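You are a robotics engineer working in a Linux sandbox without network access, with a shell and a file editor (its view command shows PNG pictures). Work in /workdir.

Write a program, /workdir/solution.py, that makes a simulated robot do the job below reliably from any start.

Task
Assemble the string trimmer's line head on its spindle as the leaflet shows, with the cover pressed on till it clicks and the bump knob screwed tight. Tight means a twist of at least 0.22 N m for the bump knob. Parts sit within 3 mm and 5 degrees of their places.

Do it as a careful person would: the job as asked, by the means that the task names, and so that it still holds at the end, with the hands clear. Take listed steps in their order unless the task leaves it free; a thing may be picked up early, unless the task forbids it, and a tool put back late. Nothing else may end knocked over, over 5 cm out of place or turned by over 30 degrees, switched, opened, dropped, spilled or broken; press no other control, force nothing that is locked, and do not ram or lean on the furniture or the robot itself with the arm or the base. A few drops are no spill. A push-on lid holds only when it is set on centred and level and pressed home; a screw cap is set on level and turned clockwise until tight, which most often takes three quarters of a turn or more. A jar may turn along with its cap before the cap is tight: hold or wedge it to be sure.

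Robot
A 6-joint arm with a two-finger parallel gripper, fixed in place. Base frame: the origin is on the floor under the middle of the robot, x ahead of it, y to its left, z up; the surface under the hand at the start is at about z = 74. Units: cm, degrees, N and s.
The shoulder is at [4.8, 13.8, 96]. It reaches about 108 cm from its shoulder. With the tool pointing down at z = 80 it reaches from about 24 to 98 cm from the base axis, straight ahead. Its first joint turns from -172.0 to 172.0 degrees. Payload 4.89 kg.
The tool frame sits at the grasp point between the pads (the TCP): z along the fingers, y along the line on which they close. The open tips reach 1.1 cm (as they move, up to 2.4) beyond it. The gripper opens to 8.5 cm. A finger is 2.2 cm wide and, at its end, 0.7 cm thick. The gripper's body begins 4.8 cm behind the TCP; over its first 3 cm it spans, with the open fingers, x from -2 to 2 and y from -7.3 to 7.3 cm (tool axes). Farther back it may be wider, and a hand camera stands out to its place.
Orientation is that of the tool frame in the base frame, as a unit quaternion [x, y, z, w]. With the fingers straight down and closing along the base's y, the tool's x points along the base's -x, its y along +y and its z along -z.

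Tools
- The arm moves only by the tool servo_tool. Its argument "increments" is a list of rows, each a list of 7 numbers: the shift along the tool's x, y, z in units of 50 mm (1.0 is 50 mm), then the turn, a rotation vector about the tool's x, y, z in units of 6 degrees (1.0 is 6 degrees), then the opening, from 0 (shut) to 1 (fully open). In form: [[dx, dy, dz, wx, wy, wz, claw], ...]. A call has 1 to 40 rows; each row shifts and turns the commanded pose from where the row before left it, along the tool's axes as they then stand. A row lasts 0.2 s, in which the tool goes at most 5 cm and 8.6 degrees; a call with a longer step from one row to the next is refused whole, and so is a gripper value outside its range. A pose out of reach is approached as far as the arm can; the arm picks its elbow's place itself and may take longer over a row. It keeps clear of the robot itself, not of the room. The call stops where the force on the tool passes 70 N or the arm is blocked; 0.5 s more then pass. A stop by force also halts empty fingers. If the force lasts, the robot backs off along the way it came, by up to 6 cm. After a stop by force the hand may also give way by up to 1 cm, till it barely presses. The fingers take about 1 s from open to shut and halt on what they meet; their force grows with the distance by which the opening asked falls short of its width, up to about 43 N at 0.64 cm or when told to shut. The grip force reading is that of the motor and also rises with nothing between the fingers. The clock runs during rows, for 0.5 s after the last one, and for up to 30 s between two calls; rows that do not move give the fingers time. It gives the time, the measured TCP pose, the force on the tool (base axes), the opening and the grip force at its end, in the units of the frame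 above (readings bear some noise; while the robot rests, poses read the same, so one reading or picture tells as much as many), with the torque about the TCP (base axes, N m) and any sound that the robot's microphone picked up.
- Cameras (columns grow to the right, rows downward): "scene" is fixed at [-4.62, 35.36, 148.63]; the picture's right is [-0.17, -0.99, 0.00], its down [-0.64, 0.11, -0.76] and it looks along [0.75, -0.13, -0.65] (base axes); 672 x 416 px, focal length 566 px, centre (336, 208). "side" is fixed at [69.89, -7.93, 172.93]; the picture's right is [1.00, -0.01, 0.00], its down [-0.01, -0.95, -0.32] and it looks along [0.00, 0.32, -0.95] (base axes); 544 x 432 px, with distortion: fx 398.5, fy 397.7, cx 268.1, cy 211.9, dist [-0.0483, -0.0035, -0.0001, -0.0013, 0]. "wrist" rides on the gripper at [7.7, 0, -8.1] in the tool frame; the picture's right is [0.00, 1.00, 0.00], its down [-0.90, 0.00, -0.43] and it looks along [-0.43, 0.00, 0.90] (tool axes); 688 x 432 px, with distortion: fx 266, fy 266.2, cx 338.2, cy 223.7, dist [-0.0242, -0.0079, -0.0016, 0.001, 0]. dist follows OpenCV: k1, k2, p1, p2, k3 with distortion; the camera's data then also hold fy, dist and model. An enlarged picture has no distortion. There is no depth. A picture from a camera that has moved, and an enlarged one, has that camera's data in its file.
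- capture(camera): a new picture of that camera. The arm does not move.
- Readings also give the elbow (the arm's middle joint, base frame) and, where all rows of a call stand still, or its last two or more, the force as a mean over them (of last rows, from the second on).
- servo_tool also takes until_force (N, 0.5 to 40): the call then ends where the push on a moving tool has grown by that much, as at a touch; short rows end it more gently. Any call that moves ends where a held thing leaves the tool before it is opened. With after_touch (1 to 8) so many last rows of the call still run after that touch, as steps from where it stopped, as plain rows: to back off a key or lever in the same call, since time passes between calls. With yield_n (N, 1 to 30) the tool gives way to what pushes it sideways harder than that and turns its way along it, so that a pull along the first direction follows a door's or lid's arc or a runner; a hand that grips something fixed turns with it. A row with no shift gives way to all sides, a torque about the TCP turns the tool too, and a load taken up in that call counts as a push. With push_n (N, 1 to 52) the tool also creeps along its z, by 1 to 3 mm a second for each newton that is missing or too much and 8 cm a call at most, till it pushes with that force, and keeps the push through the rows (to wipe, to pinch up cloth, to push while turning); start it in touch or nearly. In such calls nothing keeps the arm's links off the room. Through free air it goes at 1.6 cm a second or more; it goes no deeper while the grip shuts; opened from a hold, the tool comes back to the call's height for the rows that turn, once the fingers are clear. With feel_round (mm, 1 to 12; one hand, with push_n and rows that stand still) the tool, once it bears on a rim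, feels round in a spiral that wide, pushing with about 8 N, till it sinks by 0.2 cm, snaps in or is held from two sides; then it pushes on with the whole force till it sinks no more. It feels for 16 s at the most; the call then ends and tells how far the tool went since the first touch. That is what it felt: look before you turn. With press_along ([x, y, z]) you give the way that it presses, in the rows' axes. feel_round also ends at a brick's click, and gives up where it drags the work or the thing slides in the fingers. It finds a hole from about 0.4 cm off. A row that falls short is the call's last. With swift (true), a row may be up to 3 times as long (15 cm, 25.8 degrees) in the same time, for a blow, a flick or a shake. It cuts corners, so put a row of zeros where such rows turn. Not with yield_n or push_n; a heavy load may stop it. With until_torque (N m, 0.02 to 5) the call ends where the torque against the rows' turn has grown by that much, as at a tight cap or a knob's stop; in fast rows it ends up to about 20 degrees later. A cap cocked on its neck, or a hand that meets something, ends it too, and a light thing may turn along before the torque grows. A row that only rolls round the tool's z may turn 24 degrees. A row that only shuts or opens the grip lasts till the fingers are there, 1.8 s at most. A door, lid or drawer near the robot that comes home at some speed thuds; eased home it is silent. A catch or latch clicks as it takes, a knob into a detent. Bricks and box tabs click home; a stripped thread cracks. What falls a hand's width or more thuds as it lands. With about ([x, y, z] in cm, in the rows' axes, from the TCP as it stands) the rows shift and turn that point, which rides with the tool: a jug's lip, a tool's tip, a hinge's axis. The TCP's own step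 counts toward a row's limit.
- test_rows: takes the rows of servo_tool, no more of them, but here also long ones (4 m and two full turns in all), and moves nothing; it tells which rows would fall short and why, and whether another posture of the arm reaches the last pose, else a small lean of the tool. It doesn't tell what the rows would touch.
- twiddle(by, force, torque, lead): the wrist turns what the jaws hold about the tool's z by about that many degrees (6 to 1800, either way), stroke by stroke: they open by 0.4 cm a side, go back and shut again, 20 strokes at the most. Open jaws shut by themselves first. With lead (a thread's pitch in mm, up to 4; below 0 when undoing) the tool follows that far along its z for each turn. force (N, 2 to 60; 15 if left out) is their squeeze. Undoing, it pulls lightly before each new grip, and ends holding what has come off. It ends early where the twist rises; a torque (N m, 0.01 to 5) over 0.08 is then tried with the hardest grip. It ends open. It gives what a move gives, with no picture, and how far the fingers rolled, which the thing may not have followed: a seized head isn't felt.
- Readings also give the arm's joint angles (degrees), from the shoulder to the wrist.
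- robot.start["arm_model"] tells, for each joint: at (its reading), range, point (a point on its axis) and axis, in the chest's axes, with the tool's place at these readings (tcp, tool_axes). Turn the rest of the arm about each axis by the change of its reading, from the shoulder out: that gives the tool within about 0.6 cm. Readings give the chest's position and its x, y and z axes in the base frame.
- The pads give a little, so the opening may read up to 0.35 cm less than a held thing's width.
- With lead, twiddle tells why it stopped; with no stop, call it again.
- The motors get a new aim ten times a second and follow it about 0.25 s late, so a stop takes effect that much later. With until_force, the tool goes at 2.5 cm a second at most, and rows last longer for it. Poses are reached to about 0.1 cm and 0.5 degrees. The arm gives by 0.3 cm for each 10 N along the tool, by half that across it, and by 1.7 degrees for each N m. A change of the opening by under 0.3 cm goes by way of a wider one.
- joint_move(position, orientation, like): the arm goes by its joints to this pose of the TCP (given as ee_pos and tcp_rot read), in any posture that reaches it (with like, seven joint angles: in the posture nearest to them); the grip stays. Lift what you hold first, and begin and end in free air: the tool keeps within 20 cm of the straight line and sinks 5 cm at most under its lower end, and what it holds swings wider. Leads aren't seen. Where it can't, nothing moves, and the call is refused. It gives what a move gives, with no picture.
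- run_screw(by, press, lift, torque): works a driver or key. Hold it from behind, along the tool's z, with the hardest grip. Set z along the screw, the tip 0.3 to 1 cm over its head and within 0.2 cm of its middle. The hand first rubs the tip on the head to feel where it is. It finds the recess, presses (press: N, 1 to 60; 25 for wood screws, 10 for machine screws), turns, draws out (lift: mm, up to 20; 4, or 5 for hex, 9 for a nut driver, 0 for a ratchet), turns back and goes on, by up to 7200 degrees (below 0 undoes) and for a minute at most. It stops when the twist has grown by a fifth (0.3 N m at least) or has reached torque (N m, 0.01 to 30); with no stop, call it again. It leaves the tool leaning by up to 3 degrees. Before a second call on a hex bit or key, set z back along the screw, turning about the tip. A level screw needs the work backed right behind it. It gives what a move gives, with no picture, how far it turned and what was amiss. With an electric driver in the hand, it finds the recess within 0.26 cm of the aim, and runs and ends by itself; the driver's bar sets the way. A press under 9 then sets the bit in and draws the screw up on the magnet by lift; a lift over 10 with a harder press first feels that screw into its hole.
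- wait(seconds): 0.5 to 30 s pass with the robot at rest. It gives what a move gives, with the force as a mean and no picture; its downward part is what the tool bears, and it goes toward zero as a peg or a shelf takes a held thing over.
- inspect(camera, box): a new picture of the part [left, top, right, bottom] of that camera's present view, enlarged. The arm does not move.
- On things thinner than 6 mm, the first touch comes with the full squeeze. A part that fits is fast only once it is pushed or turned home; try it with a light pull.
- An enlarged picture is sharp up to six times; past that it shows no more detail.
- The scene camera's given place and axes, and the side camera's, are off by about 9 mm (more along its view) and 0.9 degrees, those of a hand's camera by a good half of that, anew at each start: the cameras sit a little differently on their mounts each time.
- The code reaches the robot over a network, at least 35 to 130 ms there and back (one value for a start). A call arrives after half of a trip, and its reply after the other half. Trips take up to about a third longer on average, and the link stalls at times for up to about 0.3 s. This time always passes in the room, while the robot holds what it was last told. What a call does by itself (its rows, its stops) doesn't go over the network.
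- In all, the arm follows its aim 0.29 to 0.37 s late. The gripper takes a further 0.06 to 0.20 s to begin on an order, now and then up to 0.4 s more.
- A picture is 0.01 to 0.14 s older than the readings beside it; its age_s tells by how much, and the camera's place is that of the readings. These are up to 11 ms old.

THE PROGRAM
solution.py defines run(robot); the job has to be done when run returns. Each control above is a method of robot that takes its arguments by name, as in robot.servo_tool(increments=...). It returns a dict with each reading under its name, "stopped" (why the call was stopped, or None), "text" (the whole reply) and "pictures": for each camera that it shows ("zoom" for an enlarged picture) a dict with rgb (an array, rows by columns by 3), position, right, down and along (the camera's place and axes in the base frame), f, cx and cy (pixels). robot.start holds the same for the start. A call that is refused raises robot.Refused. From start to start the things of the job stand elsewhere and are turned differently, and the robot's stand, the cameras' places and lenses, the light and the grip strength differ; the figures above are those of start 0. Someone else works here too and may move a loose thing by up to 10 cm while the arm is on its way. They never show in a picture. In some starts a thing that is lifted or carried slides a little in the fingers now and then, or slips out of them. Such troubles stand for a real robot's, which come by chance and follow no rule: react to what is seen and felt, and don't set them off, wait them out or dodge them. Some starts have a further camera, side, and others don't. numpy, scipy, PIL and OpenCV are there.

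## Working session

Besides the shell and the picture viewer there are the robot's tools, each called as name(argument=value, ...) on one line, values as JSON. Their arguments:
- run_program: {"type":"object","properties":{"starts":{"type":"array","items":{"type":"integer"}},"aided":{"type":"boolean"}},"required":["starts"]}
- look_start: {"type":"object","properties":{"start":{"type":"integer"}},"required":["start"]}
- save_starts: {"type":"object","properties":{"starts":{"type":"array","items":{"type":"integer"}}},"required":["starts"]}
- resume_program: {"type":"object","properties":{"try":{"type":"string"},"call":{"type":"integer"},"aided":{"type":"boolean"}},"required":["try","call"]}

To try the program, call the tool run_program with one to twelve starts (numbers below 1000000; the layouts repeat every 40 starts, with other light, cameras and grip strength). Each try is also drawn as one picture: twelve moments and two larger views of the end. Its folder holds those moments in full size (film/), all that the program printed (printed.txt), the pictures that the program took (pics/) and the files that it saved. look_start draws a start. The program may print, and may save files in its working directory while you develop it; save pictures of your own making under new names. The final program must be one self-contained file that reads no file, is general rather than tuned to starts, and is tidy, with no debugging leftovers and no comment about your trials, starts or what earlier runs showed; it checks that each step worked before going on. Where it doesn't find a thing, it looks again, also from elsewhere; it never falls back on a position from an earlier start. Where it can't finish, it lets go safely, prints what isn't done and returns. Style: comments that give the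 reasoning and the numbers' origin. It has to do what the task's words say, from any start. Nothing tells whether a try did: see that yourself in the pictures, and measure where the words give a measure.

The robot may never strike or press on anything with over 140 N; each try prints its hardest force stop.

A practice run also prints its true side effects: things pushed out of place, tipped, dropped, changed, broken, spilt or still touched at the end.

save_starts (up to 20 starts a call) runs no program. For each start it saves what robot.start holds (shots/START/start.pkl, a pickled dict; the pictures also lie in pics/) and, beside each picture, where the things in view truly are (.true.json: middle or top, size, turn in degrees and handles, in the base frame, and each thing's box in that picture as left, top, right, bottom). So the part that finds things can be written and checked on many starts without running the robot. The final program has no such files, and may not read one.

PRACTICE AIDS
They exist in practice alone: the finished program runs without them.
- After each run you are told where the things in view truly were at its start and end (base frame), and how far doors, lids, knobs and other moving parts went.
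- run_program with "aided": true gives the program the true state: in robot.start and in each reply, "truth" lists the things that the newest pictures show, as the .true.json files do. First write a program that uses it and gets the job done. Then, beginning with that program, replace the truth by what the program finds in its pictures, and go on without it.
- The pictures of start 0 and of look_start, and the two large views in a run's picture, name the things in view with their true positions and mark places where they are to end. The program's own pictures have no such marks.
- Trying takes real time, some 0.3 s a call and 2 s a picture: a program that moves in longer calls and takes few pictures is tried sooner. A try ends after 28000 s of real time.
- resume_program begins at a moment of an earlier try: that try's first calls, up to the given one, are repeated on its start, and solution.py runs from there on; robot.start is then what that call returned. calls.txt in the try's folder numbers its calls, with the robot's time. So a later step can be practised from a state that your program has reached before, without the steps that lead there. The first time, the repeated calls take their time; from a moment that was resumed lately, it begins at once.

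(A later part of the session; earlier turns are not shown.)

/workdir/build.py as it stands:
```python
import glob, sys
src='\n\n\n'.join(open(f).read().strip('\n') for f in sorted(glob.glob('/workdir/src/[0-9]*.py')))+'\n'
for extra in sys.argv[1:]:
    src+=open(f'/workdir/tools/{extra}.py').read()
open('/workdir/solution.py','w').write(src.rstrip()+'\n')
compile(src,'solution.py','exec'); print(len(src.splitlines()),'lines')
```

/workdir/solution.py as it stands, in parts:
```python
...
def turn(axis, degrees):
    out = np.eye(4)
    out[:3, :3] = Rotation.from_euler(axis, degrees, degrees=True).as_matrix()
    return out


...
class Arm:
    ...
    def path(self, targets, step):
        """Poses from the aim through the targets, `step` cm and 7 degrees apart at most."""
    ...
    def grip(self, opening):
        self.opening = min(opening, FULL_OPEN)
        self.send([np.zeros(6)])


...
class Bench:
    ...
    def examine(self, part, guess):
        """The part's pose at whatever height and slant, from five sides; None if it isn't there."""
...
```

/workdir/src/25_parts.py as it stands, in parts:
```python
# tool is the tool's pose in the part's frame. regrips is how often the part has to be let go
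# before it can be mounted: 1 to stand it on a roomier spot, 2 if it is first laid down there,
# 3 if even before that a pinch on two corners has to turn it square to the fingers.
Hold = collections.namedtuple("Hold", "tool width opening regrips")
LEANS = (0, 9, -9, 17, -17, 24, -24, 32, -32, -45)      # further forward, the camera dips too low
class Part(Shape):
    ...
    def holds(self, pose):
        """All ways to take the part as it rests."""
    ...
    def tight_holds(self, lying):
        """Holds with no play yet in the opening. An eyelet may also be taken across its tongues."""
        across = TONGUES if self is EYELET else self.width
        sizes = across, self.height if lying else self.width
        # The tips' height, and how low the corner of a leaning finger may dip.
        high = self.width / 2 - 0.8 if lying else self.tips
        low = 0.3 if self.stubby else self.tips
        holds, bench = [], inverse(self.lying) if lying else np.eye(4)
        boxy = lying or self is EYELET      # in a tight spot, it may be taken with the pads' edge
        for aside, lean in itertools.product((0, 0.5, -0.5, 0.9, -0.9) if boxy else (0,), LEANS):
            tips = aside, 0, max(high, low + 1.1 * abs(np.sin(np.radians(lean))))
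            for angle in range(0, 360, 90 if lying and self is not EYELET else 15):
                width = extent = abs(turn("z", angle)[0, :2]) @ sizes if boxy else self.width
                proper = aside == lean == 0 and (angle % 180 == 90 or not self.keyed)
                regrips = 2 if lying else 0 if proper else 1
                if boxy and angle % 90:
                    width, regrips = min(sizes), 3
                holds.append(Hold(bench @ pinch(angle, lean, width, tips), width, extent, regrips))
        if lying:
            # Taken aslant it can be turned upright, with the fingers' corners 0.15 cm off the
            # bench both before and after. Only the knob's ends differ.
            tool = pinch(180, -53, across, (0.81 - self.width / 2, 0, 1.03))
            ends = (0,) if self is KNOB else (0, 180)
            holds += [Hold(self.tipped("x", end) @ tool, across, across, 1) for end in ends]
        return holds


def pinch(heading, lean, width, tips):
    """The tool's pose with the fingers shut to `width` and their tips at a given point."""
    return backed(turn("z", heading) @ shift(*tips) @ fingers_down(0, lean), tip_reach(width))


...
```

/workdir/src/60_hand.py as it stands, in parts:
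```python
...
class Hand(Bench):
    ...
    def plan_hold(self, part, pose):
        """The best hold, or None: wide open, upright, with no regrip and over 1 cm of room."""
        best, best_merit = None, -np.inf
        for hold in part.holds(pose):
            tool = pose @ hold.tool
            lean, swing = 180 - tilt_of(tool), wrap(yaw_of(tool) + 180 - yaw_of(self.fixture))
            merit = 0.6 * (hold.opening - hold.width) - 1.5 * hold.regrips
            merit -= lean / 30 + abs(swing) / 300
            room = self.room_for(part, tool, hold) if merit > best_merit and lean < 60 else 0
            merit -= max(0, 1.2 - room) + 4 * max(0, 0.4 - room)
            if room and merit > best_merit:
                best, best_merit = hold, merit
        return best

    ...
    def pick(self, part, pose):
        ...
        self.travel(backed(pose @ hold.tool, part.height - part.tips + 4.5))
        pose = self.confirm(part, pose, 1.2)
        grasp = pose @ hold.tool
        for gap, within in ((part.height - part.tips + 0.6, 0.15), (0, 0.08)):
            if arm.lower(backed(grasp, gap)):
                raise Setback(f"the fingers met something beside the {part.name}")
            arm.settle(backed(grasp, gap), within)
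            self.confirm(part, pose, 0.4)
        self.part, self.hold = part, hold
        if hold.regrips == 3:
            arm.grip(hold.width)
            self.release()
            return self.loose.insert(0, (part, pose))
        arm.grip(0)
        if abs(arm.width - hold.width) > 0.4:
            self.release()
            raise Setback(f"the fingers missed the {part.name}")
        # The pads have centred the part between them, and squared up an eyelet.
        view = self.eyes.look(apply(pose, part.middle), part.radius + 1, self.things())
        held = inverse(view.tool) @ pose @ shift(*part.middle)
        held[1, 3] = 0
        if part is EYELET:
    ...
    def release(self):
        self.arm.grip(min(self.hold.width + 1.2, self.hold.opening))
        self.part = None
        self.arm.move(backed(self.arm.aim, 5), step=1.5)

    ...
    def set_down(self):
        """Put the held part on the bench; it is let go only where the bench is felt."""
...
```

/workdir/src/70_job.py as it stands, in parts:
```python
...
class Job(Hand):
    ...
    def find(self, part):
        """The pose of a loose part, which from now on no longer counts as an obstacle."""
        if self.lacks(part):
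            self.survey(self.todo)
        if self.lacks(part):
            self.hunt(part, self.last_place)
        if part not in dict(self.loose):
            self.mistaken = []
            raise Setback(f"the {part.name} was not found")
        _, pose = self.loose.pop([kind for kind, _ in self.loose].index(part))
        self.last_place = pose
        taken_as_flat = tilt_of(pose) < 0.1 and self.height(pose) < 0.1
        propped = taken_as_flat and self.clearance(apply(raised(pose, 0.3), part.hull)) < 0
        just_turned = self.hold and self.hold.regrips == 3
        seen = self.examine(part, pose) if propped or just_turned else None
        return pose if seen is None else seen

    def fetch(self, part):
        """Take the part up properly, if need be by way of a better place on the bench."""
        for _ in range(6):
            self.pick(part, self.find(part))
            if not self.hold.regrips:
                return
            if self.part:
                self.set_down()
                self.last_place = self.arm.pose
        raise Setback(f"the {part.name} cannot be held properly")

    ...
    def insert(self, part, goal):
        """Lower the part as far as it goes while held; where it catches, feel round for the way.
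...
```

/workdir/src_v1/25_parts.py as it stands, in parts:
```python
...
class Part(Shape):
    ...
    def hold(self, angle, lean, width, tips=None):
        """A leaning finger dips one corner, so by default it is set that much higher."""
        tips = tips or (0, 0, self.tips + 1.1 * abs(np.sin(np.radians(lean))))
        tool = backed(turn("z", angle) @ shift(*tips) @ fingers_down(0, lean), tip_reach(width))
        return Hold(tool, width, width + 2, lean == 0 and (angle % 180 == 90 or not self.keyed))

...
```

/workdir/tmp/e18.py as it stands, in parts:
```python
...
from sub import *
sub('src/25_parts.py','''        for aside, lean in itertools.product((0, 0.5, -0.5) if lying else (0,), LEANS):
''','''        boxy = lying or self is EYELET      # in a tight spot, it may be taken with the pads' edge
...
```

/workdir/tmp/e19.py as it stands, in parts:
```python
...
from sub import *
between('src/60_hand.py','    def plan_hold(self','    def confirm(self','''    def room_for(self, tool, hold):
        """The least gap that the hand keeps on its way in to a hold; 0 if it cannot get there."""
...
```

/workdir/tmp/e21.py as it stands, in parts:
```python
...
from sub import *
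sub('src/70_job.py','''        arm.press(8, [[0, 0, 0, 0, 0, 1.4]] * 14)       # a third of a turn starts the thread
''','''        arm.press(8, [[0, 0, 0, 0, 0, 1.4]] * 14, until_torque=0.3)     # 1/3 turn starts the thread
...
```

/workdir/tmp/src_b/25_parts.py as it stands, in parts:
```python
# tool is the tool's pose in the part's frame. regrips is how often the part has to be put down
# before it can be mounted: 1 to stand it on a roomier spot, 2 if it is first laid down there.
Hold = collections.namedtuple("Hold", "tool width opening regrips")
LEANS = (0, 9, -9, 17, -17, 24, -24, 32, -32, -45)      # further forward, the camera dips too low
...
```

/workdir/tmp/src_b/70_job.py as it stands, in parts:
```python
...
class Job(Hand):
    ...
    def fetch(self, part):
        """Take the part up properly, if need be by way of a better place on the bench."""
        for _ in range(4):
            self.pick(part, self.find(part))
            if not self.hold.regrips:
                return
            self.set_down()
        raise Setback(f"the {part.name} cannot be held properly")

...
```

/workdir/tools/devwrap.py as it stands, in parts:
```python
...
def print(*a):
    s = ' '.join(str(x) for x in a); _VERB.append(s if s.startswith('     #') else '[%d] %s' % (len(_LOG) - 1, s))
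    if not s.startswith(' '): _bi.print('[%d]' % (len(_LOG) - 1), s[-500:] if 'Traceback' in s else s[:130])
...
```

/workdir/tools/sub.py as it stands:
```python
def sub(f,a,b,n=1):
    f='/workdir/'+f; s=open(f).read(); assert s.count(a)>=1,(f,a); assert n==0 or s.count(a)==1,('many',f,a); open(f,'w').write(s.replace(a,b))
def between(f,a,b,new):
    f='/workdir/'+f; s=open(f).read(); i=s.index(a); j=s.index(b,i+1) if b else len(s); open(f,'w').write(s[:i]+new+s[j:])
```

View /workdir/runs/062_start247/film.png

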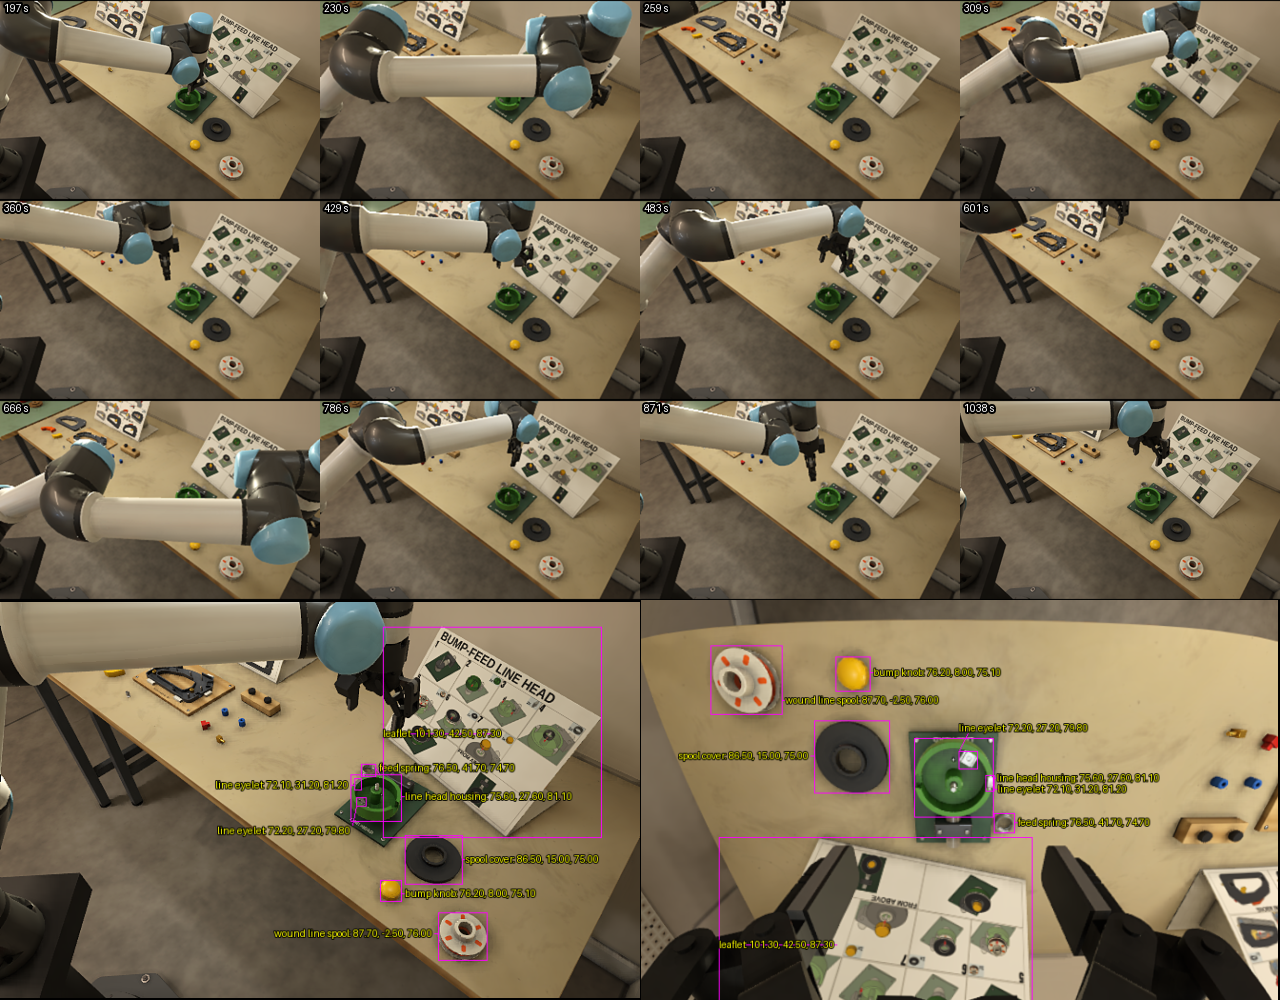

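```bash
cd /workdir && cp -r src tmp/src_c && python - <<'EOF'
import sys; sys.path.insert(0,'tools')
from sub import *
sub('src/25_parts.py','''# before it can be mounted: 1 to stand it on a roomier spot, 2 if it is first laid down there,
# 3 if even before that a pinch on two corners has to turn it square to the fingers.
''','''# before it can be mounted: 1 to stand it on a roomier spot, 2 if it is first laid down there.
''')
sub('src/25_parts.py','''                width = extent = abs(turn("z", angle)[0, :2]) @ sizes if boxy else self.width
''','''                width = abs(turn("z", angle)[0, :2]) @ sizes if boxy else self.width
''')
sub('src/25_parts.py','''                if boxy and angle % 90:
                    width, regrips = min(sizes), 3
                holds.append(Hold(bench @ pinch(angle, lean, width, tips), width, extent, regrips))
''','''                tool = bench @ pinch(angle, lean, width, tips)
                holds.append(Hold(tool, width, width, regrips, boxy and angle % 90 > 0))
''')
sub('src/25_parts.py','''Hold = collections.namedtuple("Hold", "tool width opening regrips")''',
'''# A skew hold has it by two corners only, which is a last resort.
Hold = collections.namedtuple("Hold", "tool width opening regrips skew", defaults=[False])''')
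sub('src/60_hand.py','''        if hold.regrips == 3:
            arm.grip(hold.width)
            self.release()
            return self.loose.insert(0, (part, pose))
''','')
sub('src/60_hand.py','''- 1.5 * hold.regrips
''','''- 1.5 * (hold.regrips + hold.skew)
''')
sub('src/70_job.py','''        just_turned = self.hold and self.hold.regrips == 3
        seen = self.examine(part, pose) if propped or just_turned else None
''','''        seen = self.examine(part, pose) if propped else None
''')
sub('src/70_job.py','''        for _ in range(6):
            self.pick''','''        for _ in range(4):
            self.pick''')
sub('src/70_job.py','''            if self.part:
                self.set_down()
                self.last_place = self.arm.pose
''','''            self.set_down()
            self.last_place = self.arm.pose
''')
EOF
diff <(sed -n '/def pick/,/def holding/p' runs/055_start246/solution.py) <(sed -n '/def pick/,/def holding/p' src/60_hand.py); diff <(sed -n '/def tight_holds/,/^def pinch/p' runs/055_start246/solution.py) <(sed -n '/def tight_holds/,/^def pinch/p' src/25_parts.py); grep -n "hold\|watch\|#" runs/055_start246/verbose.txt | head -30 | cut -c1-200;  grep -n "hold\|watch\|#" runs/052_start226/verbose.txt | head -30 | cut -c1-200
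```

```text
16,18d15
<         arm.grip(0)
<         if hold.skew:       # it may have turned to any of its widths
<             hold = hold._replace(width=max(arm.width, part.width))
19a17
>         arm.grip(0)
6,9c6,8
<         high, low = self.tips, 0.3 if self.stubby else self.tips
<         if lying:
<             high, low = self.width / 2 - 0.8, 0.2
<         holds = []
---
>         high = self.width / 2 - 0.8 if lying else self.tips
>         low = 0.3 if self.stubby else self.tips
>         holds, bench = [], inverse(self.lying) if lying else np.eye(4)
15,20c14,17
<                 tool, skew = pinch(angle, lean, width, tips), boxy and angle % 90 > 0
<                 if lying:
<                     holds.append(Hold(inverse(self.lying) @ tool, width, width, 2, skew))
<                 else:
<                     proper = aside == lean == 0 and (angle % 180 == 90 or not self.keyed)
<                     holds.append(Hold(tool, width, width, 0 if proper else 1, skew))
---
>                 proper = aside == lean == 0 and (angle % 180 == 90 or not self.keyed)
>                 regrips = 2 if lying else 0 if proper else 1
>                 tool = bench @ pinch(angle, lean, width, tips)
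>                 holds.append(Hold(tool, width, width, regrips, boxy and angle % 90 > 0))
5:[114]    hold lean 17 swing 75 w 5.0 room 2.35 regrips 1
6:     #117 t1012 servo {'until_force': 5} [37.61, 55.48, 83.44] F [1.1, -0.2, 0.4] w 7.04 {}
7:     #119 t1014 servo {'until_force': 5} [37.25, 55.68, 82.06] F [0.4, 0.1, -0.6] w 7.04 {}
8:     #123 t1019 servo {'until_force': 8} [37.79, 55.46, 84.02] F [0.4, -0.5, -0.1] w 5.03 {}
9:[126]    watch cover h5.02 [0. 0. 0.] [-0.  0.  0.] [0.49, 0.47, 0.46, 0.64] 
10:     #127 t1033 servo {'until_force': 3} [46.99, 49.41, 77.78] F [-0.2, -1.2, -0.2] w 5.03 {}
11:     #128 t1034 servo {'until_force': 3} [47.0, 49.44, 77.63] F [0.2, -1.1, -0.5] w 5.03 {'stopped': "stopped in row 4: the force on the tool changed by as much as was asked; the commanded pose now
12:[130]    hold lean 0 swing 0 w 5.0 room 7.29 regrips 0
13:     #133 t1045 servo {'until_force': 5} [47.01, 47.92, 78.62] F [-0.6, 0.9, 0.3] w 7.02 {}
14:     #135 t1047 servo {'until_force': 5} [47.09, 47.99, 77.11] F [0.1, -0.2, 0.2] w 7.02 {}
15:[140]    watch cover h12.46 [ 0.   -0.    0.02] [ 0. -0.  0.] [0.72, 0.7, 0.28, 0.7] 
16:     #141 t1056 servo {'until_force': 5} [29.03, 57.99, 86.7] F [-0.4, -0.2, -0.4] w 5.04 {}
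17:     #148 t1066 servo {'until_force': 5} [29.04, 58.0, 84.87] F [0.1, -0.6, 4.5] w 5.04 {}
18:[149]    watch cover h7.66 [ 0. -0.  0.] [ 0. -0. -0.] [0.68, 0.34, 0.35, 0.48] 
19:     #150 t1068 servo {'push_n': 20} [29.0, 57.97, 84.73] F [-2.8, -3.0, 17.9] w 5.04 {'mean force': [-2.56, -3.87, 16.48], 'heard': 'snap'}
6:[142]    hold lean 8 swing 77 w 2.6 room 0.22 regrips 2
7:     #145 t468 servo {'until_force': 5} [35.75, 57.65, 83.35] F [0.0, 0.5, -0.2] w 3.56 {}
8:     #148 t470 servo {'until_force': 5} [35.9, 57.52, 82.09] F [-0.3, 0.1, -0.5] w 3.56 {}
9:     #152 t474 servo {'until_force': 8} [35.64, 57.57, 83.98] F [3.2, 2.1, -1.3] w 1.86 {}
10:[155]    watch eyelet h5.55 [0. 0. 0.] [ 0. -0.  0.] [0.38, 0.46, 0.43, 0.48] 
11:     #156 t484 servo {'until_force': 3} [48.36, 47.02, 77.44] F [-0.7, -0.8, 0.2] w 1.86 {}
12:     #157 t486 servo {'until_force': 3} [48.34, 47.01, 76.89] F [-0.3, 0.1, 0.1] w 1.86 {'stopped': "stopped in row 9: the force on the tool changed by as much as was asked; the commanded pose now 
14:[169]    hold lean 35 swing 61 w 2.2 room 4.90 regrips 1
15:     #172 t532 servo {'until_force': 5} [51.42, 44.79, 77.98] F [0.4, -0.2, 0.4] w 4.24 {}
16:     #174 t533 servo {'until_force': 5} [50.69, 45.31, 76.73] F [0.4, -0.3, 0.5] w 4.24 {}
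17:[182]    watch eyelet h4.96 [-0.05 -0.    0.04] [-0. -0. -0.] [0.71, 0.68, 0.68, 0.69] 
18:     #183 t552 servo {'until_force': 3} [54.08, 49.14, 77.2] F [0.0, -0.4, 0.0] w 2.21 {}
19:     #184 t554 servo {'until_force': 3} [54.09, 49.11, 76.63] F [0.4, 0.2, 0.9] w 2.21 {'stopped': "stopped in row 8: the force on the tool changed by as much as was asked; the commanded pose now l
20:     #186 t556 servo {} [55.22, 49.65, 77.7] F [-1.2, 0.2, 0.5] w 3.47 {'out of reach, approached as far as the arm can': 'row 2 (row 2: joint 3 at its end (1 is at the shoulder); short by 0.8 cm a
21:[186]    hold lean 0 swing 30 w 0.8 room 5.57 regrips 0
22:     #189 t567 servo {'until_force': 5} [52.18, 47.98, 79.08] F [-0.4, 0.2, 0.1] w 2.75 {}
23:     #192 t570 servo {'until_force': 5} [52.13, 47.99, 77.5] F [-0.9, 0.0, -0.3] w 2.75 {}
24:[197]    watch eyelet h9.66 [-0.   -0.    0.03] [-0.  0. -0.] [0.95, 0.98, 0.51, 0.96] 
25:     #198 t576 servo {'until_force': 5} [39.03, 57.96, 86.05] F [0.4, 0.0, -0.9] w 0.76 {}
26:     #199 t578 servo {'until_force': 5} [39.1, 58.04, 84.64] F [-0.4, 0.3, -0.1] w 0.76 {}
27:[200]    watch eyelet h7.14 [ 0.  0. -0.] [0. 0. 0.] [0.94, 0.75, 0.7, 0.94] 
```

```bash
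cd /workdir && python - <<'EOF'
import sys; sys.path.insert(0,'tools')
from sub import *
sub('src/60_hand.py','''        self.part, self.hold = part, hold
        arm.grip(0)
''','''        arm.grip(0)
        if hold.skew:       # it may have turned to any of its widths
            hold = hold._replace(width=max(arm.width, part.width))
        self.part, self.hold = part, hold
''')
EOF
python build.py devwrap resume
python - <<'EOF'
import pickle
log,ev=pickle.load(open('/workdir/runs/057_start247/log.pkl','rb'))
for i in range(333,len(log)):
    n,k,r=log[i]
    if 'ee_pos' in r: print(i,n,r['ee_pos'],r['wrist_force'],r['gripper_width'],r['gripper_force'],str(r['stopped'])[:80])
EOF
```

```text
1678 lines
334 servo_tool [73.71, 27.46, 81.95] [-0.4, 0.0, 0.9] 3.87 0.0 None
336 servo_tool [73.79, 27.43, 82.19] [2.0, -1.1, 3.5] 2.01 43.0 None
338 servo_tool [73.47, 27.43, 83.61] [-9.4, -3.5, 1.1] 0.03 32.9 stopped in row 11: the force on the tool changed by as much as was asked; the co
339 servo_tool [73.45, 27.44, 83.63] [0.0, 0.5, 1.2] 3.19 0.1 None
340 servo_tool [74.46, 27.8, 88.7] [-0.2, 0.6, -0.4] 3.19 0.0 None
341 servo_tool [75.22, 28.19, 92.61] [-0.2, 0.6, 0.4] 3.19 0.1 None
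342 servo_tool [72.56, 24.33, 105.97] [-0.2, -0.1, 0.1] 3.19 0.1 None
```

resume_program(try="053_start247", call=133)

```text
start 247: the program ran to its end; ended at 937 s after 396 calls; force stops 0; side effects: none; picture: runs/063_start247/film.png
truly, at the start (base frame, cm): line head housing middle [59.0, 27.8, 76.1], turned -87.0 degrees; line eyelet middle [50.5, 39.6, 75.0], turned -109.0 degrees; line eyelet middle [46.5, 51.7, 75.0], turned 50.0 degrees; feed spring middle [76.5, 41.7, 74.7], turned -141.0 degrees; wound line spool middle [87.7, -2.5, 76.0], turned -44.0 degrees; spool cover middle [86.5, 15.0, 75.0], turned -143.0 degrees; bump knob middle [76.2, 8.0, 75.1], turned -9.0 degrees; throttle cable guide middle [39.3, 55.5, 74.9], turned -40.0 degrees; vibration damper middle [44.5, 62.2, 74.9], turned -45.0 degrees; stop switch middle [34.7, 62.0, 74.9], turned -75.0 degrees; vibration damper middle [39.6, 67.2, 74.9], turned -45.0 degrees; handle thumb screw middle [51.7, 68.5, 76.3], turned -45.0 degrees; handle thumb screw middle [47.2, 73.0, 76.3], turned -45.0 degrees; screw block middle [49.5, 70.7, 75.3], turned -45.0 degrees
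truly, at the end (base frame, cm): line head housing middle [75.7, 27.5, 81.1], turned -45.0 degrees; line eyelet middle [79.2, 24.0, 81.2], turned 135.0 degrees; line eyelet middle [72.1, 31.0, 81.2], turned 135.0 degrees; feed spring middle [76.5, 41.7, 74.7], turned -141.0 degrees; wound line spool middle [87.7, -2.5, 76.0], turned -44.0 degrees; spool cover middle [86.5, 15.0, 75.0], turned -143.0 degrees; bump knob middle [76.2, 8.0, 75.1], turned -9.0 degrees; leaflet middle [101.3, 42.5, 87.3], turned -59.0 degrees
[165] examine eyelet [-2.5  2.   5.9] t80 -> [-2.5  2.   5.7] t90 [0.75, 0.77, 0.97, 0.8, 0.85, 0.77]
[176] Trying again: the eyelet is stuck on the head
[341] examine eyelet [-2.2  1.2  5.7] t80 -> [-2.3  1.2  5.8] t91 [0.73, 0.76, 0.98, 0.81, 0.82, 0.79]
[394] The line head is assembled, with the cover latched and the knob tight.
[395] cpu 282.7 calls 396 time 937.4
```

resume_program(try="049_start226", call=120)

```text
start 226: the program ran to its end; ended at 641 s after 234 calls; force stops 0; side effects: none; picture: runs/064_start226/film.png
truly, at the start (base frame, cm): line head housing middle [5.0, 66.2, 76.1], turned -15.0 degrees; line eyelet middle [17.6, 49.6, 75.0], turned -152.0 degrees; line eyelet middle [26.4, 62.9, 75.0], turned -4.0 degrees; feed spring middle [22.8, 75.9, 74.7], turned 110.0 degrees; wound line spool middle [72.4, 60.0, 76.0], turned -163.0 degrees; spool cover middle [48.1, 67.6, 75.0], turned 60.0 degrees; bump knob middle [46.0, 54.5, 75.1], turned 122.0 degrees
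truly, at the end (base frame, cm): line head housing middle [34.1, 58.0, 81.1], turned 0.0 degrees; line eyelet middle [29.0, 58.0, 81.2], turned -180.0 degrees; line eyelet middle [39.1, 58.0, 81.2], turned 0.0 degrees; feed spring middle [22.8, 75.9, 74.7], turned 110.0 degrees; wound line spool middle [72.4, 60.0, 76.0], turned -163.0 degrees; spool cover middle [48.1, 67.6, 75.0], turned 60.0 degrees; bump knob middle [46.0, 54.5, 75.1], turned 122.0 degrees
truly, parts that move: left bar clamp sliding jaw slides from 200 (shut) to -100 (open) mm: -0 at the start, -0 to -0 on the way, -0 at the end
[176] examine eyelet [-0.7 -3.1  5.9] t80 -> [-0.7 -3.1  5.8] t90 [0.7, 0.79, 0.97, 0.85, 0.85, 0.82]
[232] The line head is assembled, with the cover latched and the knob tight.
[233] cpu 153.4 calls 234 time 640.7
```

resume_program(try="053_start246", call=102)

```text
start 246: the program ran to its end; ended at 710 s after 256 calls; force stops 0; side effects: none; picture: runs/065_start246/film.png
truly, at the start (base frame, cm): line head housing middle [-1.0, 72.1, 76.1], turned 1.0 degrees; line eyelet middle [20.1, 48.9, 75.0], turned -152.0 degrees; line eyelet middle [8.4, 59.7, 75.0], turned -159.0 degrees; feed spring middle [18.4, 70.7, 74.7], turned -135.0 degrees; wound line spool middle [61.3, 55.1, 76.0], turned 38.0 degrees; spool cover middle [43.9, 52.4, 75.0], turned -112.0 degrees; bump knob middle [48.3, 72.3, 75.1], turned -20.0 degrees
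truly, at the end (base frame, cm): line head housing middle [28.9, 58.0, 81.1], turned 0.0 degrees; line eyelet middle [33.9, 58.0, 81.2], turned 0.0 degrees; line eyelet middle [24.0, 58.0, 81.2], turned 180.0 degrees; feed spring middle [18.4, 70.7, 74.7], turned -135.0 degrees; wound line spool middle [61.3, 55.1, 76.0], turned 38.0 degrees; spool cover middle [43.9, 52.4, 75.0], turned -112.0 degrees; bump knob middle [48.3, 72.3, 75.1], turned -20.0 degrees; leaflet middle [27.5, 92.0, 87.3], turned 1.0 degrees
[200] examine eyelet [2.3 1.2 5.7] t80 -> [2.3 1.2 5.8] t88 [0.72, 0.72, 0.97, 0.79, 0.79, 0.78]
[254] The line head is assembled, with the cover latched and the knob tight.
[255] cpu 197.1 calls 256 time 709.9
```

```bash
cd /workdir && cp -r src tmp/src_d && python build.py devwrap
```

```text
1650 lines
```

run_program(starts=[401,404,407,410,413,416,419,422,424,426,428,429])

```text
start 401: the program ran to its end; ended at 584 s after 264 calls; force stops 0; side effects: none; picture: runs/066_start401/film.png
truly, at the start (base frame, cm): line head housing middle [54.8, 46.6, 76.1], turned 44.0 degrees; line eyelet middle [51.9, 26.8, 75.0], turned 121.0 degrees; line eyelet middle [36.1, 43.3, 75.0], turned 43.0 degrees; feed spring middle [85.1, 35.6, 74.7], turned -28.0 degrees; wound line spool middle [86.8, 18.9, 76.0], turned 41.0 degrees; spool cover middle [105.6, 11.2, 75.0], turned 33.0 degrees; bump knob middle [75.3, 4.9, 75.1], turned 69.0 degrees
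truly, at the end (base frame, cm): line head housing middle [68.6, 27.5, 81.1], turned -44.0 degrees; line eyelet middle [65.1, 31.0, 81.2], turned 135.0 degrees; line eyelet middle [72.2, 24.1, 81.2], turned -45.0 degrees; feed spring middle [68.6, 27.6, 80.1], turned -28.0 degrees; wound line spool middle [68.6, 27.6, 81.8], turned 41.0 degrees; spool cover middle [68.6, 27.5, 82.6], turned 51.0 degrees; bump knob middle [68.6, 27.6, 84.9], turned 33.0 degrees; leaflet middle [90.4, 53.0, 87.3], turned -42.0 degrees
[60] Trying again: the part slipped out of the fingers
[263] The line head is assembled, with the cover latched and the knob tight.
[264] cpu 42.3 calls 265 time 584.4

start 404: the program ran to its end; ended at 647 s after 286 calls; force stops 0; side effects: none; picture: runs/066_start404/film.png
truly, at the start (base frame, cm): line head housing middle [4.6, 69.7, 76.1], turned -167.0 degrees; line eyelet middle [25.4, 80.8, 75.0], turned 54.0 degrees; line eyelet middle [1.0, 52.1, 75.0], turned 13.0 degrees; feed spring middle [21.0, 75.7, 74.7], turned -109.0 degrees; wound line spool middle [73.8, 61.8, 76.0], turned 129.0 degrees; spool cover middle [63.4, 78.3, 75.0], turned 45.0 degrees; bump knob middle [32.3, 59.2, 75.1], turned 139.0 degrees
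truly, at the end (base frame, cm): line head housing middle [39.0, 68.0, 81.1], turned -179.0 degrees; line eyelet middle [34.0, 67.9, 81.2], turned 1.0 degrees; line eyelet middle [44.0, 68.0, 81.2], turned 1.0 degrees; feed spring middle [39.0, 67.9, 80.1], turned -108.0 degrees; wound line spool middle [39.0, 68.0, 81.8], turned 129.0 degrees; spool cover middle [39.0, 68.0, 82.6], turned 46.0 degrees; bump knob middle [39.0, 68.0, 84.9], turned 130.0 degrees
truly, parts that move: left bar clamp sliding jaw slides from 200 (shut) to -100 (open) mm: -0 at the start, -0 to -0 on the way, -0 at the end
[48] Trying again: the housing is not where it was seen
[285] The line head is assembled, with the cover latched and the knob tight.
[286] cpu 37.6 calls 287 time 646.8

start 407: the program ran to its end; ended at 521 s after 205 calls; force stops 0; side effects: none; picture: runs/066_start407/film.png
truly, at the start (base frame, cm): line head housing middle [59.1, 27.8, 76.1], turned -87.0 degrees; line eyelet middle [50.5, 39.6, 75.0], turned -109.0 degrees; line eyelet middle [46.5, 51.7, 75.0], turned 50.0 degrees; feed spring middle [76.5, 41.7, 74.7], turned -141.0 degrees; wound line spool middle [87.7, -2.5, 76.0], turned -45.0 degrees; spool cover middle [86.5, 15.0, 75.0], turned -143.0 degrees; bump knob middle [76.2, 8.0, 75.1], turned -9.0 degrees
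truly, at the end (base frame, cm): line head housing middle [75.7, 27.6, 81.1], turned -46.0 degrees; line eyelet middle [79.1, 24.0, 81.2], turned -45.0 degrees; line eyelet middle [72.2, 31.2, 81.2], turned 134.0 degrees; feed spring middle [75.7, 27.7, 80.1], turned 128.0 degrees; wound line spool middle [75.6, 27.6, 81.8], turned -44.0 degrees; spool cover middle [75.7, 27.6, 82.6], turned -146.0 degrees; bump knob middle [75.7, 27.6, 84.9], turned -34.0 degrees; leaflet middle [101.3, 42.4, 87.3], turned -59.0 degrees
[204] The line head is assembled, with the cover latched and the knob tight.
[205] cpu 20.9 calls 206 time 520.5

start 410: the program ran to its end; ended at 538 s after 215 calls; force stops 0; side effects: none; picture: runs/066_start410/film.png
truly, at the start (base frame, cm): line head housing middle [4.8, 72.9, 76.1], turned 61.0 degrees; line eyelet middle [31.1, 80.8, 75.0], turned -176.0 degrees; line eyelet middle [1.5, 59.3, 75.0], turned 86.0 degrees; feed spring middle [10.1, 59.1, 74.7], turned -104.0 degrees; wound line spool middle [50.7, 51.7, 76.0], turned -135.0 degrees; spool cover middle [54.8, 75.2, 75.0], turned 106.0 degrees; bump knob middle [18.1, 63.5, 75.1], turned -94.0 degrees; throttle cable guide middle [-16.4, 57.1, 74.9], turned 5.0 degrees; vibration damper middle [-17.5, 65.5, 74.9], turned 0.0 degrees; handle thumb screw middle [-16.8, 75.0, 76.3], turned 0.0 degrees; stop switch middle [-24.3, 58.4, 74.9], turned -30.0 degrees
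truly, at the end (base frame, cm): line head housing middle [29.0, 63.0, 81.1], turned -1.0 degrees; line eyelet middle [33.9, 62.9, 81.2], turned 179.0 degrees; line eyelet middle [24.0, 63.1, 81.2], turned 0.0 degrees; feed spring middle [29.0, 63.1, 80.1], turned -105.0 degrees; wound line spool middle [29.0, 63.0, 81.8], turned -136.0 degrees; spool cover middle [29.0, 63.0, 82.6], turned 105.0 degrees; bump knob middle [29.0, 63.0, 84.9], turned -45.0 degrees; leaflet middle [28.6, 95.5, 87.3], turned -3.0 degrees
[41] Trying again: the housing is not where it was seen
[214] The line head is assembled, with the cover latched and the knob tight.
[215] cpu 28.0 calls 216 time 538.1

start 413: the program ran to its end; ended at 621 s after 269 calls; force stops 0; side effects: none; picture: runs/066_start413/film.png
truly, at the start (base frame, cm): line head housing middle [65.2, 49.5, 76.1], turned -156.0 degrees; line eyelet middle [52.7, 57.3, 75.0], turned -88.0 degrees; line eyelet middle [40.8, 53.7, 75.0], turned -99.0 degrees; feed spring middle [57.0, 26.9, 74.7], turned 48.0 degrees; wound line spool middle [93.6, 14.6, 76.0], turned 165.0 degrees; spool cover middle [84.8, 28.1, 75.0], turned 179.0 degrees; bump knob middle [49.4, 36.7, 75.1], turned -9.0 degrees
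truly, at the end (base frame, cm): line head housing middle [68.5, 34.7, 81.1], turned 135.0 degrees; line eyelet middle [65.0, 38.2, 81.2], turned -45.0 degrees; line eyelet middle [72.0, 31.2, 81.2], turned -45.0 degrees; feed spring middle [68.5, 34.7, 80.1], turned 48.0 degrees; wound line spool middle [68.6, 34.8, 81.8], turned 177.0 degrees; spool cover middle [68.5, 34.7, 82.6], turned 179.0 degrees; bump knob middle [68.6, 34.7, 84.9], turned -30.0 degrees; leaflet middle [95.3, 49.8, 87.3], turned -48.0 degrees
[41] Trying again: the housing is not where it was seen
[112] Trying again: the part slipped out of the fingers
[179] Trying again: the part slipped out of the fingers
[200] examine spool [  1.7 -21.6   2. ] t0 -> [  1.9 -21.1   2.7] t10 [0.84, 0.87, 0.96, 0.94, 0.91]
[268] The line head is assembled, with the cover latched and the knob tight.
[269] cpu 47.1 calls 270 time 621.2

start 416: the program ran to its end; ended at 632 s after 290 calls; force stops 0; side effects: none; picture: runs/066_start416/film.png
truly, at the start (base frame, cm): line head housing middle [58.3, 36.7, 76.1], turned -95.0 degrees; line eyelet middle [43.7, 37.0, 75.0], turned 163.0 degrees; line eyelet middle [48.1, 55.7, 75.0], turned 167.0 degrees; feed spring middle [86.6, 25.5, 74.7], turned -91.0 degrees; wound line spool middle [91.6, 5.4, 76.0], turned 173.0 degrees; spool cover middle [100.8, 19.2, 75.0], turned 142.0 degrees; bump knob middle [69.5, 21.8, 75.1], turned 143.0 degrees; throttle cable guide middle [35.8, 59.0, 74.9], turned -40.0 degrees
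truly, at the end (base frame, cm): line head housing middle [72.1, 31.1, 81.1], turned -45.0 degrees; line eyelet middle [75.6, 27.5, 81.2], turned 134.0 degrees; line eyelet middle [68.7, 34.7, 81.2], turned 135.0 degrees; feed spring middle [72.1, 31.2, 80.1], turned -180.0 degrees; wound line spool middle [72.2, 31.1, 81.8], turned -180.0 degrees; spool cover middle [72.1, 31.1, 82.6], turned 142.0 degrees; bump knob middle [72.1, 31.1, 84.9], turned 90.0 degrees
[134] Trying again: the spring is not seen in its place
[187] Trying again: the part slipped out of the fingers
[289] The line head is assembled, with the cover latched and the knob tight.
[290] cpu 45.1 calls 291 time 632.0

start 419: the program ran to its end; ended at 594 s after 285 calls; force stops 0; side effects: none; picture: runs/066_start419/film.png
truly, at the start (base frame, cm): line head housing middle [0.7, 77.0, 76.1], turned -16.0 degrees; line eyelet middle [-2.8, 65.7, 75.0], turned -94.0 degrees; line eyelet middle [2.6, 59.4, 75.0], turned 140.0 degrees; feed spring middle [32.9, 64.4, 74.7], turned -140.0 degrees; wound line spool middle [45.3, 60.7, 76.0], turned -15.0 degrees; spool cover middle [50.3, 85.7, 75.0], turned -134.0 degrees; bump knob middle [28.5, 57.5, 75.1], turned -139.0 degrees
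truly, at the end (base frame, cm): line head housing middle [24.0, 68.0, 81.1], turned 0.0 degrees; line eyelet middle [19.0, 68.0, 81.2], turned 179.0 degrees; line eyelet middle [28.9, 68.0, 81.2], turned 180.0 degrees; feed spring middle [23.9, 68.0, 80.1], turned 132.0 degrees; wound line spool middle [23.9, 68.0, 81.8], turned -16.0 degrees; spool cover middle [24.0, 68.0, 82.6], turned -135.0 degrees; bump knob middle [24.0, 68.0, 84.9], turned 173.0 degrees; leaflet middle [10.8, 99.2, 87.3], turned 1.0 degrees
[57] Trying again: the part slipped out of the fingers
[247] Trying again: the part slipped out of the fingers
[284] The line head is assembled, with the cover latched and the knob tight.
[285] cpu 37.4 calls 286 time 594.0

start 422: the program ran to its end; ended at 587 s after 234 calls; force stops 0; side effects: none; picture: runs/066_start422/film.png
truly, at the start (base frame, cm): line head housing middle [41.4, 51.6, 76.1], turned 44.0 degrees; line eyelet middle [25.0, 49.5, 75.0], turned -120.0 degrees; line eyelet middle [54.9, 41.4, 75.0], turned -37.0 degrees; feed spring middle [44.8, 39.2, 74.7], turned -31.0 degrees; wound line spool middle [77.5, 0.8, 76.0], turned 162.0 degrees; spool cover middle [96.8, 18.5, 75.0], turned -123.0 degrees; bump knob middle [85.6, -13.2, 75.1], turned -166.0 degrees
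truly, at the end (base frame, cm): line head housing middle [65.0, 24.0, 81.1], turned -44.0 degrees; line eyelet middle [68.6, 20.5, 81.2], turned -43.0 degrees; line eyelet middle [61.5, 27.5, 81.2], turned -45.0 degrees; feed spring middle [65.0, 23.9, 80.1], turned -31.0 degrees; wound line spool middle [65.0, 23.9, 81.8], turned 162.0 degrees; spool cover middle [65.0, 24.0, 82.6], turned -122.0 degrees; bump knob middle [65.1, 24.0, 84.9], turned 175.0 degrees; leaflet middle [80.5, 53.2, 87.3], turned -63.0 degrees
truly, parts that move: left bar clamp release button slides from 0 (shut) to 5 (open) mm: -0 at the start, -0 to -0 on the way, -0 at the end; left bar clamp sliding jaw slides from 200 (shut) to -100 (open) mm: -0 at the start, -0 to -0 on the way, -0 at the end
[233] The line head is assembled, with the cover latched and the knob tight.
[234] cpu 23.5 calls 235 time 587.0

start 424: the program ran to its end; ended at 502 s after 207 calls; force stops 0; side effects: none; picture: runs/066_start424/film.png
truly, at the start (base frame, cm): line head housing middle [4.9, 75.1, 76.1], turned 94.0 degrees; line eyelet middle [-12.4, 55.9, 75.0], turned -149.0 degrees; line eyelet middle [14.9, 78.6, 75.0], turned 116.0 degrees; feed spring middle [-6.9, 54.7, 74.7], turned -174.0 degrees; wound line spool middle [24.1, 52.9, 76.0], turned -125.0 degrees; spool cover middle [53.6, 66.6, 75.0], turned -133.0 degrees; bump knob middle [12.9, 58.1, 75.1], turned -49.0 degrees
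truly, at the end (base frame, cm): line head housing middle [24.0, 63.1, 81.1], turned -180.0 degrees; line eyelet middle [19.0, 63.0, 81.2], turned -179.0 degrees; line eyelet middle [28.9, 63.1, 81.2], turned -180.0 degrees; feed spring middle [24.1, 63.1, 80.1], turned -164.0 degrees; wound line spool middle [23.9, 63.1, 81.8], turned -125.0 degrees; spool cover middle [24.0, 63.1, 82.6], turned -133.0 degrees; bump knob middle [24.0, 63.0, 84.9], turned -37.0 degrees; leaflet middle [25.0, 95.8, 87.3], turned -3.0 degrees
[206] The line head is assembled, with the cover latched and the knob tight.
[207] cpu 20.0 calls 208 time 502.4

start 426: the program ran to its end; ended at 627 s after 265 calls; force stops 0; side effects: none; picture: runs/066_start426/film.png
truly, at the start (base frame, cm): line head housing middle [5.0, 66.2, 76.1], turned -15.0 degrees; line eyelet middle [17.6, 49.6, 75.0], turned -152.0 degrees; line eyelet middle [26.4, 62.9, 75.0], turned -4.0 degrees; feed spring middle [22.8, 75.9, 74.7], turned 110.0 degrees; wound line spool middle [72.4, 60.0, 76.0], turned -163.0 degrees; spool cover middle [48.1, 67.6, 75.0], turned 60.0 degrees; bump knob middle [46.0, 54.5, 75.1], turned 122.0 degrees; throttle cable guide middle [-11.4, 52.1, 74.9], turned 5.0 degrees; vibration damper middle [-12.5, 60.5, 74.9], turned 0.0 degrees; handle thumb screw middle [-11.8, 70.0, 76.3], turned 0.0 degrees; screw block middle [-15.0, 70.0, 75.3], turned 0.0 degrees
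truly, at the end (base frame, cm): line head housing middle [34.0, 58.0, 81.1], turned 0.0 degrees; line eyelet middle [29.0, 58.0, 81.2], turned -180.0 degrees; line eyelet middle [39.0, 58.0, 81.2], turned 180.0 degrees; feed spring middle [34.0, 58.0, 80.1], turned 111.0 degrees; wound line spool middle [34.0, 57.9, 81.8], turned -163.0 degrees; spool cover middle [34.0, 58.0, 82.6], turned 60.0 degrees; bump knob middle [34.0, 58.0, 84.9], turned 48.0 degrees; leaflet middle [42.3, 91.5, 87.3], turned 4.0 degrees
[106] examine eyelet [4.9 7.7 1. ] t0 -> [4.9 7.6 1. ] t1 [0.58, 0.64, 0.94, 0.71, 0.73, 0.71]
[145] Trying again: the spring is not where it was seen
[264] The line head is assembled, with the cover latched and the knob tight.
[265] cpu 53.9 calls 266 time 626.7

start 428: the program ran to its end; ended at 579 s after 246 calls; force stops 0; side effects: none; picture: runs/066_start428/film.png
truly, at the start (base frame, cm): line head housing middle [11.9, 69.8, 76.1], turned -144.0 degrees; line eyelet middle [1.6, 72.3, 75.0], turned -78.0 degrees; line eyelet middle [11.6, 51.4, 75.0], turned -43.0 degrees; feed spring middle [-4.3, 81.4, 74.7], turned -129.0 degrees; wound line spool middle [68.0, 60.8, 76.0], turned 1.0 degrees; spool cover middle [55.0, 68.1, 75.0], turned 102.0 degrees; bump knob middle [32.8, 59.5, 75.1], turned 163.0 degrees; vibration damper middle [-12.5, 70.5, 74.9], turned 0.0 degrees; handle thumb screw middle [-11.8, 80.0, 76.3], turned 0.0 degrees
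truly, at the end (base frame, cm): line head housing middle [34.0, 68.0, 81.1], turned -178.0 degrees; line eyelet middle [29.0, 67.8, 81.2], turned 1.0 degrees; line eyelet middle [39.0, 68.2, 81.2], turned 2.0 degrees; feed spring middle [34.1, 68.1, 80.1], turned -127.0 degrees; wound line spool middle [34.0, 68.0, 81.8], turned 3.0 degrees; spool cover middle [34.0, 68.0, 82.6], turned 104.0 degrees; bump knob middle [34.0, 68.0, 84.9], turned 136.0 degrees; leaflet middle [36.8, 97.4, 87.3], turned 4.0 degrees
truly, parts that move: left bar clamp release button slides from 0 (shut) to 5 (open) mm: -0 at the start, -0 to -0 on the way, -0 at the end
[49] Trying again: the housing is not where it was seen
[245] The line head is assembled, with the cover latched and the knob tight.
[246] cpu 30.7 calls 247 time 578.6

start 429: the program ran to its end; ended at 561 s after 222 calls; force stops 0; side effects: none; picture: runs/066_start429/film.png
truly, at the start (base frame, cm): line head housing middle [41.1, 45.2, 76.1], turned -165.0 degrees; line eyelet middle [60.0, 34.1, 75.0], turned -134.0 degrees; line eyelet middle [54.8, 16.7, 75.0], turned 163.0 degrees; feed spring middle [37.2, 30.9, 74.7], turned -132.0 degrees; wound line spool middle [70.9, -5.2, 76.0], turned 94.0 degrees; spool cover middle [80.5, 9.7, 75.0], turned 147.0 degrees; bump knob middle [54.7, 8.5, 75.1], turned 145.0 degrees
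truly, at the end (base frame, cm): line head housing middle [61.5, 20.5, 81.1], turned 136.0 degrees; line eyelet middle [65.1, 17.1, 81.2], turned -44.0 degrees; line eyelet middle [57.9, 23.9, 81.2], turned 136.0 degrees; feed spring middle [61.5, 20.6, 80.1], turned -131.0 degrees; wound line spool middle [61.5, 20.5, 81.8], turned 95.0 degrees; spool cover middle [61.5, 20.5, 82.6], turned 148.0 degrees; bump knob middle [61.5, 20.5, 84.9], turned 120.0 degrees; leaflet middle [84.1, 37.0, 87.3], turned -49.0 degrees
[221] The line head is assembled, with the cover latched and the knob tight.
[222] cpu 24.6 calls 223 time 560.6
```

```bash
cd /workdir && for r in runs/066_*; do echo "$r snap=$(grep -c snap $r/verbose.txt) torque=$(grep -c 'rose to the torque' $r/verbose.txt) crack=$(grep -c -i 'crack' $r/verbose.txt) thud=$(grep -c -i 'thud' $r/verbose.txt)"; done; echo; awk '/FIT spring/{f=1} f' runs/066_start416/verbose.txt | head -42 | cut -c1-230; echo; grep twidd runs/066_start416/verbose.txt | cut -c1-420 | tail -2
```

```text
runs/066_start401 snap=1 torque=1 crack=0 thud=0
runs/066_start404 snap=1 torque=1 crack=0 thud=0
runs/066_start407 snap=1 torque=1 crack=0 thud=0
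runs/066_start410 snap=1 torque=1 crack=0 thud=0
runs/066_start413 snap=1 torque=1 crack=0 thud=0
runs/066_start416 snap=1 torque=1 crack=0 thud=0
runs/066_start419 snap=1 torque=1 crack=0 thud=1
runs/066_start422 snap=1 torque=1 crack=0 thud=0
runs/066_start424 snap=1 torque=1 crack=0 thud=0
runs/066_start426 snap=1 torque=1 crack=0 thud=0
runs/066_start428 snap=1 torque=1 crack=0 thud=0
runs/066_start429 snap=1 torque=1 crack=0 thud=0

[115]  FIT spring
[115]    hold lean 0 swing 0 w 3.5 room 2.67 regrips 0
     #118 t178 servo {'until_force': 5} [86.65, 25.59, 78.39] F [0.1, 0.7, -0.3] w 5.43 {}
     #121 t181 servo {'until_force': 5} [86.68, 25.52, 76.59] F [-0.2, -0.5, 0.9] w 5.43 {}
     #125 t186 servo {} [75.49, 29.94, 88.82] F [-0.1, 1.3, 0.1] w 0.01 {'stopped': 'stopped in row 13: the held thing left the tool; the commanded pose is now the measured one'}
[134]    seat spring [ 0.07  0.16 -0.43] 0.34 False
[134] Trying again: the spring is not seen in its place
[134]  FIT spring
[151]    survey 17 calls knob(-8,-5) cover(12,-29) spool(-4,-32) spring(4,-10)
[151]    hold lean 0 swing 90 w 3.5 room 1.67 regrips 0
     #154 t228 servo {'until_force': 5} [82.12, 27.16, 78.25] F [0.3, -0.5, -0.7] w 5.47 {}
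     #156 t230 servo {'until_force': 5} [82.14, 27.28, 76.59] F [-0.1, 0.6, 0.9] w 5.47 {}
[162]    watch spring h12.42 [-0.   -0.   -0.01] [ 0. -0. -0.] [0.96, 0.59, 0.57, 0.89] 
     #163 t240 servo {'until_force': 5} [71.95, 31.13, 86.07] F [0.4, 0.3, 0.6] w 3.38 {}
     #170 t252 servo {'until_force': 5} [72.07, 31.12, 81.98] F [-0.4, 0.0, 0.5] w 3.38 {'stopped': "stopped in row 22: the force on the tool changed by as much as was asked; the commanded pose now lies on the row's line, as far a
[171]    watch spring h5.41 [0.   0.   0.01] [-0. -0.  0.] [0.96, 0.85, 0.76, 0.92] 
[177]    seat spring [-0.02  0.04 -0.13] 0.89 True
[177]  FIT spool
[177]    hold lean 0 swing 0 w 3.8 room 9.63 regrips 0
     #180 t272 servo {'until_force': 5} [91.58, 5.33, 80.82] F [-0.5, -0.7, -0.4] w 5.84 {}
     #182 t274 servo {'until_force': 5} [91.61, 5.25, 78.8] F [-0.2, -0.7, 0.2] w 5.84 {}
     #187 t280 servo {} [87.31, 11.06, 84.09] F [0.0, 1.3, 0.0] w 0.02 {'stopped': 'stopped in row 8: the held thing left the tool; the commanded pose is now the measured one'}
[187] Trying again: the part slipped out of the fingers
[188]  FIT spool
[199]    survey 11 calls knob(-8,-5) cover(12,-29) spool(-5,-34)
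[199]    hold lean 0 swing 0 w 3.8 room 9.88 regrips 0
     #202 t308 servo {'until_force': 5} [92.44, 4.03, 80.9] F [0.3, 0.8, -0.5] w 5.84 {}
     #204 t310 servo {'until_force': 5} [92.56, 3.98, 78.73] F [-0.2, -0.2, -0.1] w 5.84 {}
[209]    watch spool h12.43 [-0.  0. -0.] [-0. -0. -0.] [0.86, 0.34, 0.35, 0.91] 
     #210 t320 servo {'until_force': 5} [72.1, 31.11, 88.26] F [-0.2, 0.1, 0.0] w 3.71 {}
     #212 t326 servo {'until_force': 5} [72.2, 31.1, 85.06] F [1.2, 1.1, -0.4] w 3.71 {'stopped': "stopped in row 18: the force on the tool changed by as much as was asked; the commanded pose now lies on the row's line, as far alo
[213]    watch spool h5.84 [ 0.   -0.    0.51] [-0.  0. -0.] [0.37, 0.82, 0.83, 0.89] SLID
[219]    seat spool [0.14 0.03 0.  ] 0.93 True
[219]  FIT cover
[219]    hold lean 17 swing 0 w 5.0 room 13.00 regrips 1
     #222 t346 servo {'until_force': 5} [100.05, 18.53, 78.93] F [-0.3, 0.0, -0.1] w 7.12 {}
     #225 t348 servo {'until_force': 5} [100.44, 18.83, 77.43] F [0.2, -0.2, -0.4] w 7.12 {}
[231]    watch cover h4.92 [0. 0. 0.] [ 0.  0. -0.] [0.83, 0.34, 0.29, 0.83] 
     #232 t364 servo {'until_force': 3} [94.32, 15.05, 77.89] F [-0.1, 0.5, -0.2] w 5.16 {}
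     #233 t366 servo {'until_force': 3} [94.32, 15.1, 77.47] F [0.5, 0.4, -0.6] w 5.16 {'stopped': "stopped in row 8: the force on the tool changed by as much as was asked; the commanded pose now lies on the row's line, as far alo
[235]    hold lean 0 swing 0 w 5.0 room 14.32 regrips 0
     #238 t374 servo {'until_force': 5} [94.82, 15.52, 78.73] F [-0.3, 0.1, 0.0] w 7.05 {}

     #281 t579 twidd {'by': 600, 'force': 30, 'torque': 0.35, 'lead': 1.25} [72.12, 31.1, 86.43] F [0.4, 0.6, -0.5] w 6.13 {'mean force': [0.19, 0.07, -0.08], 'fingers rolled': 600.0, 'strokes': 5}
     #283 t618 twidd {'by': 600, 'force': 30, 'torque': 0.35, 'lead': 1.25} [72.09, 31.11, 86.55] F [-0.9, 0.9, 0.3] w 6.18 {'stopped': 'the twist at the wrist rose to the torque asked for', 'mean force': [0.09, 0.23, 0.13], 'fingers rolled': 270.0, 'strokes': 4}
```

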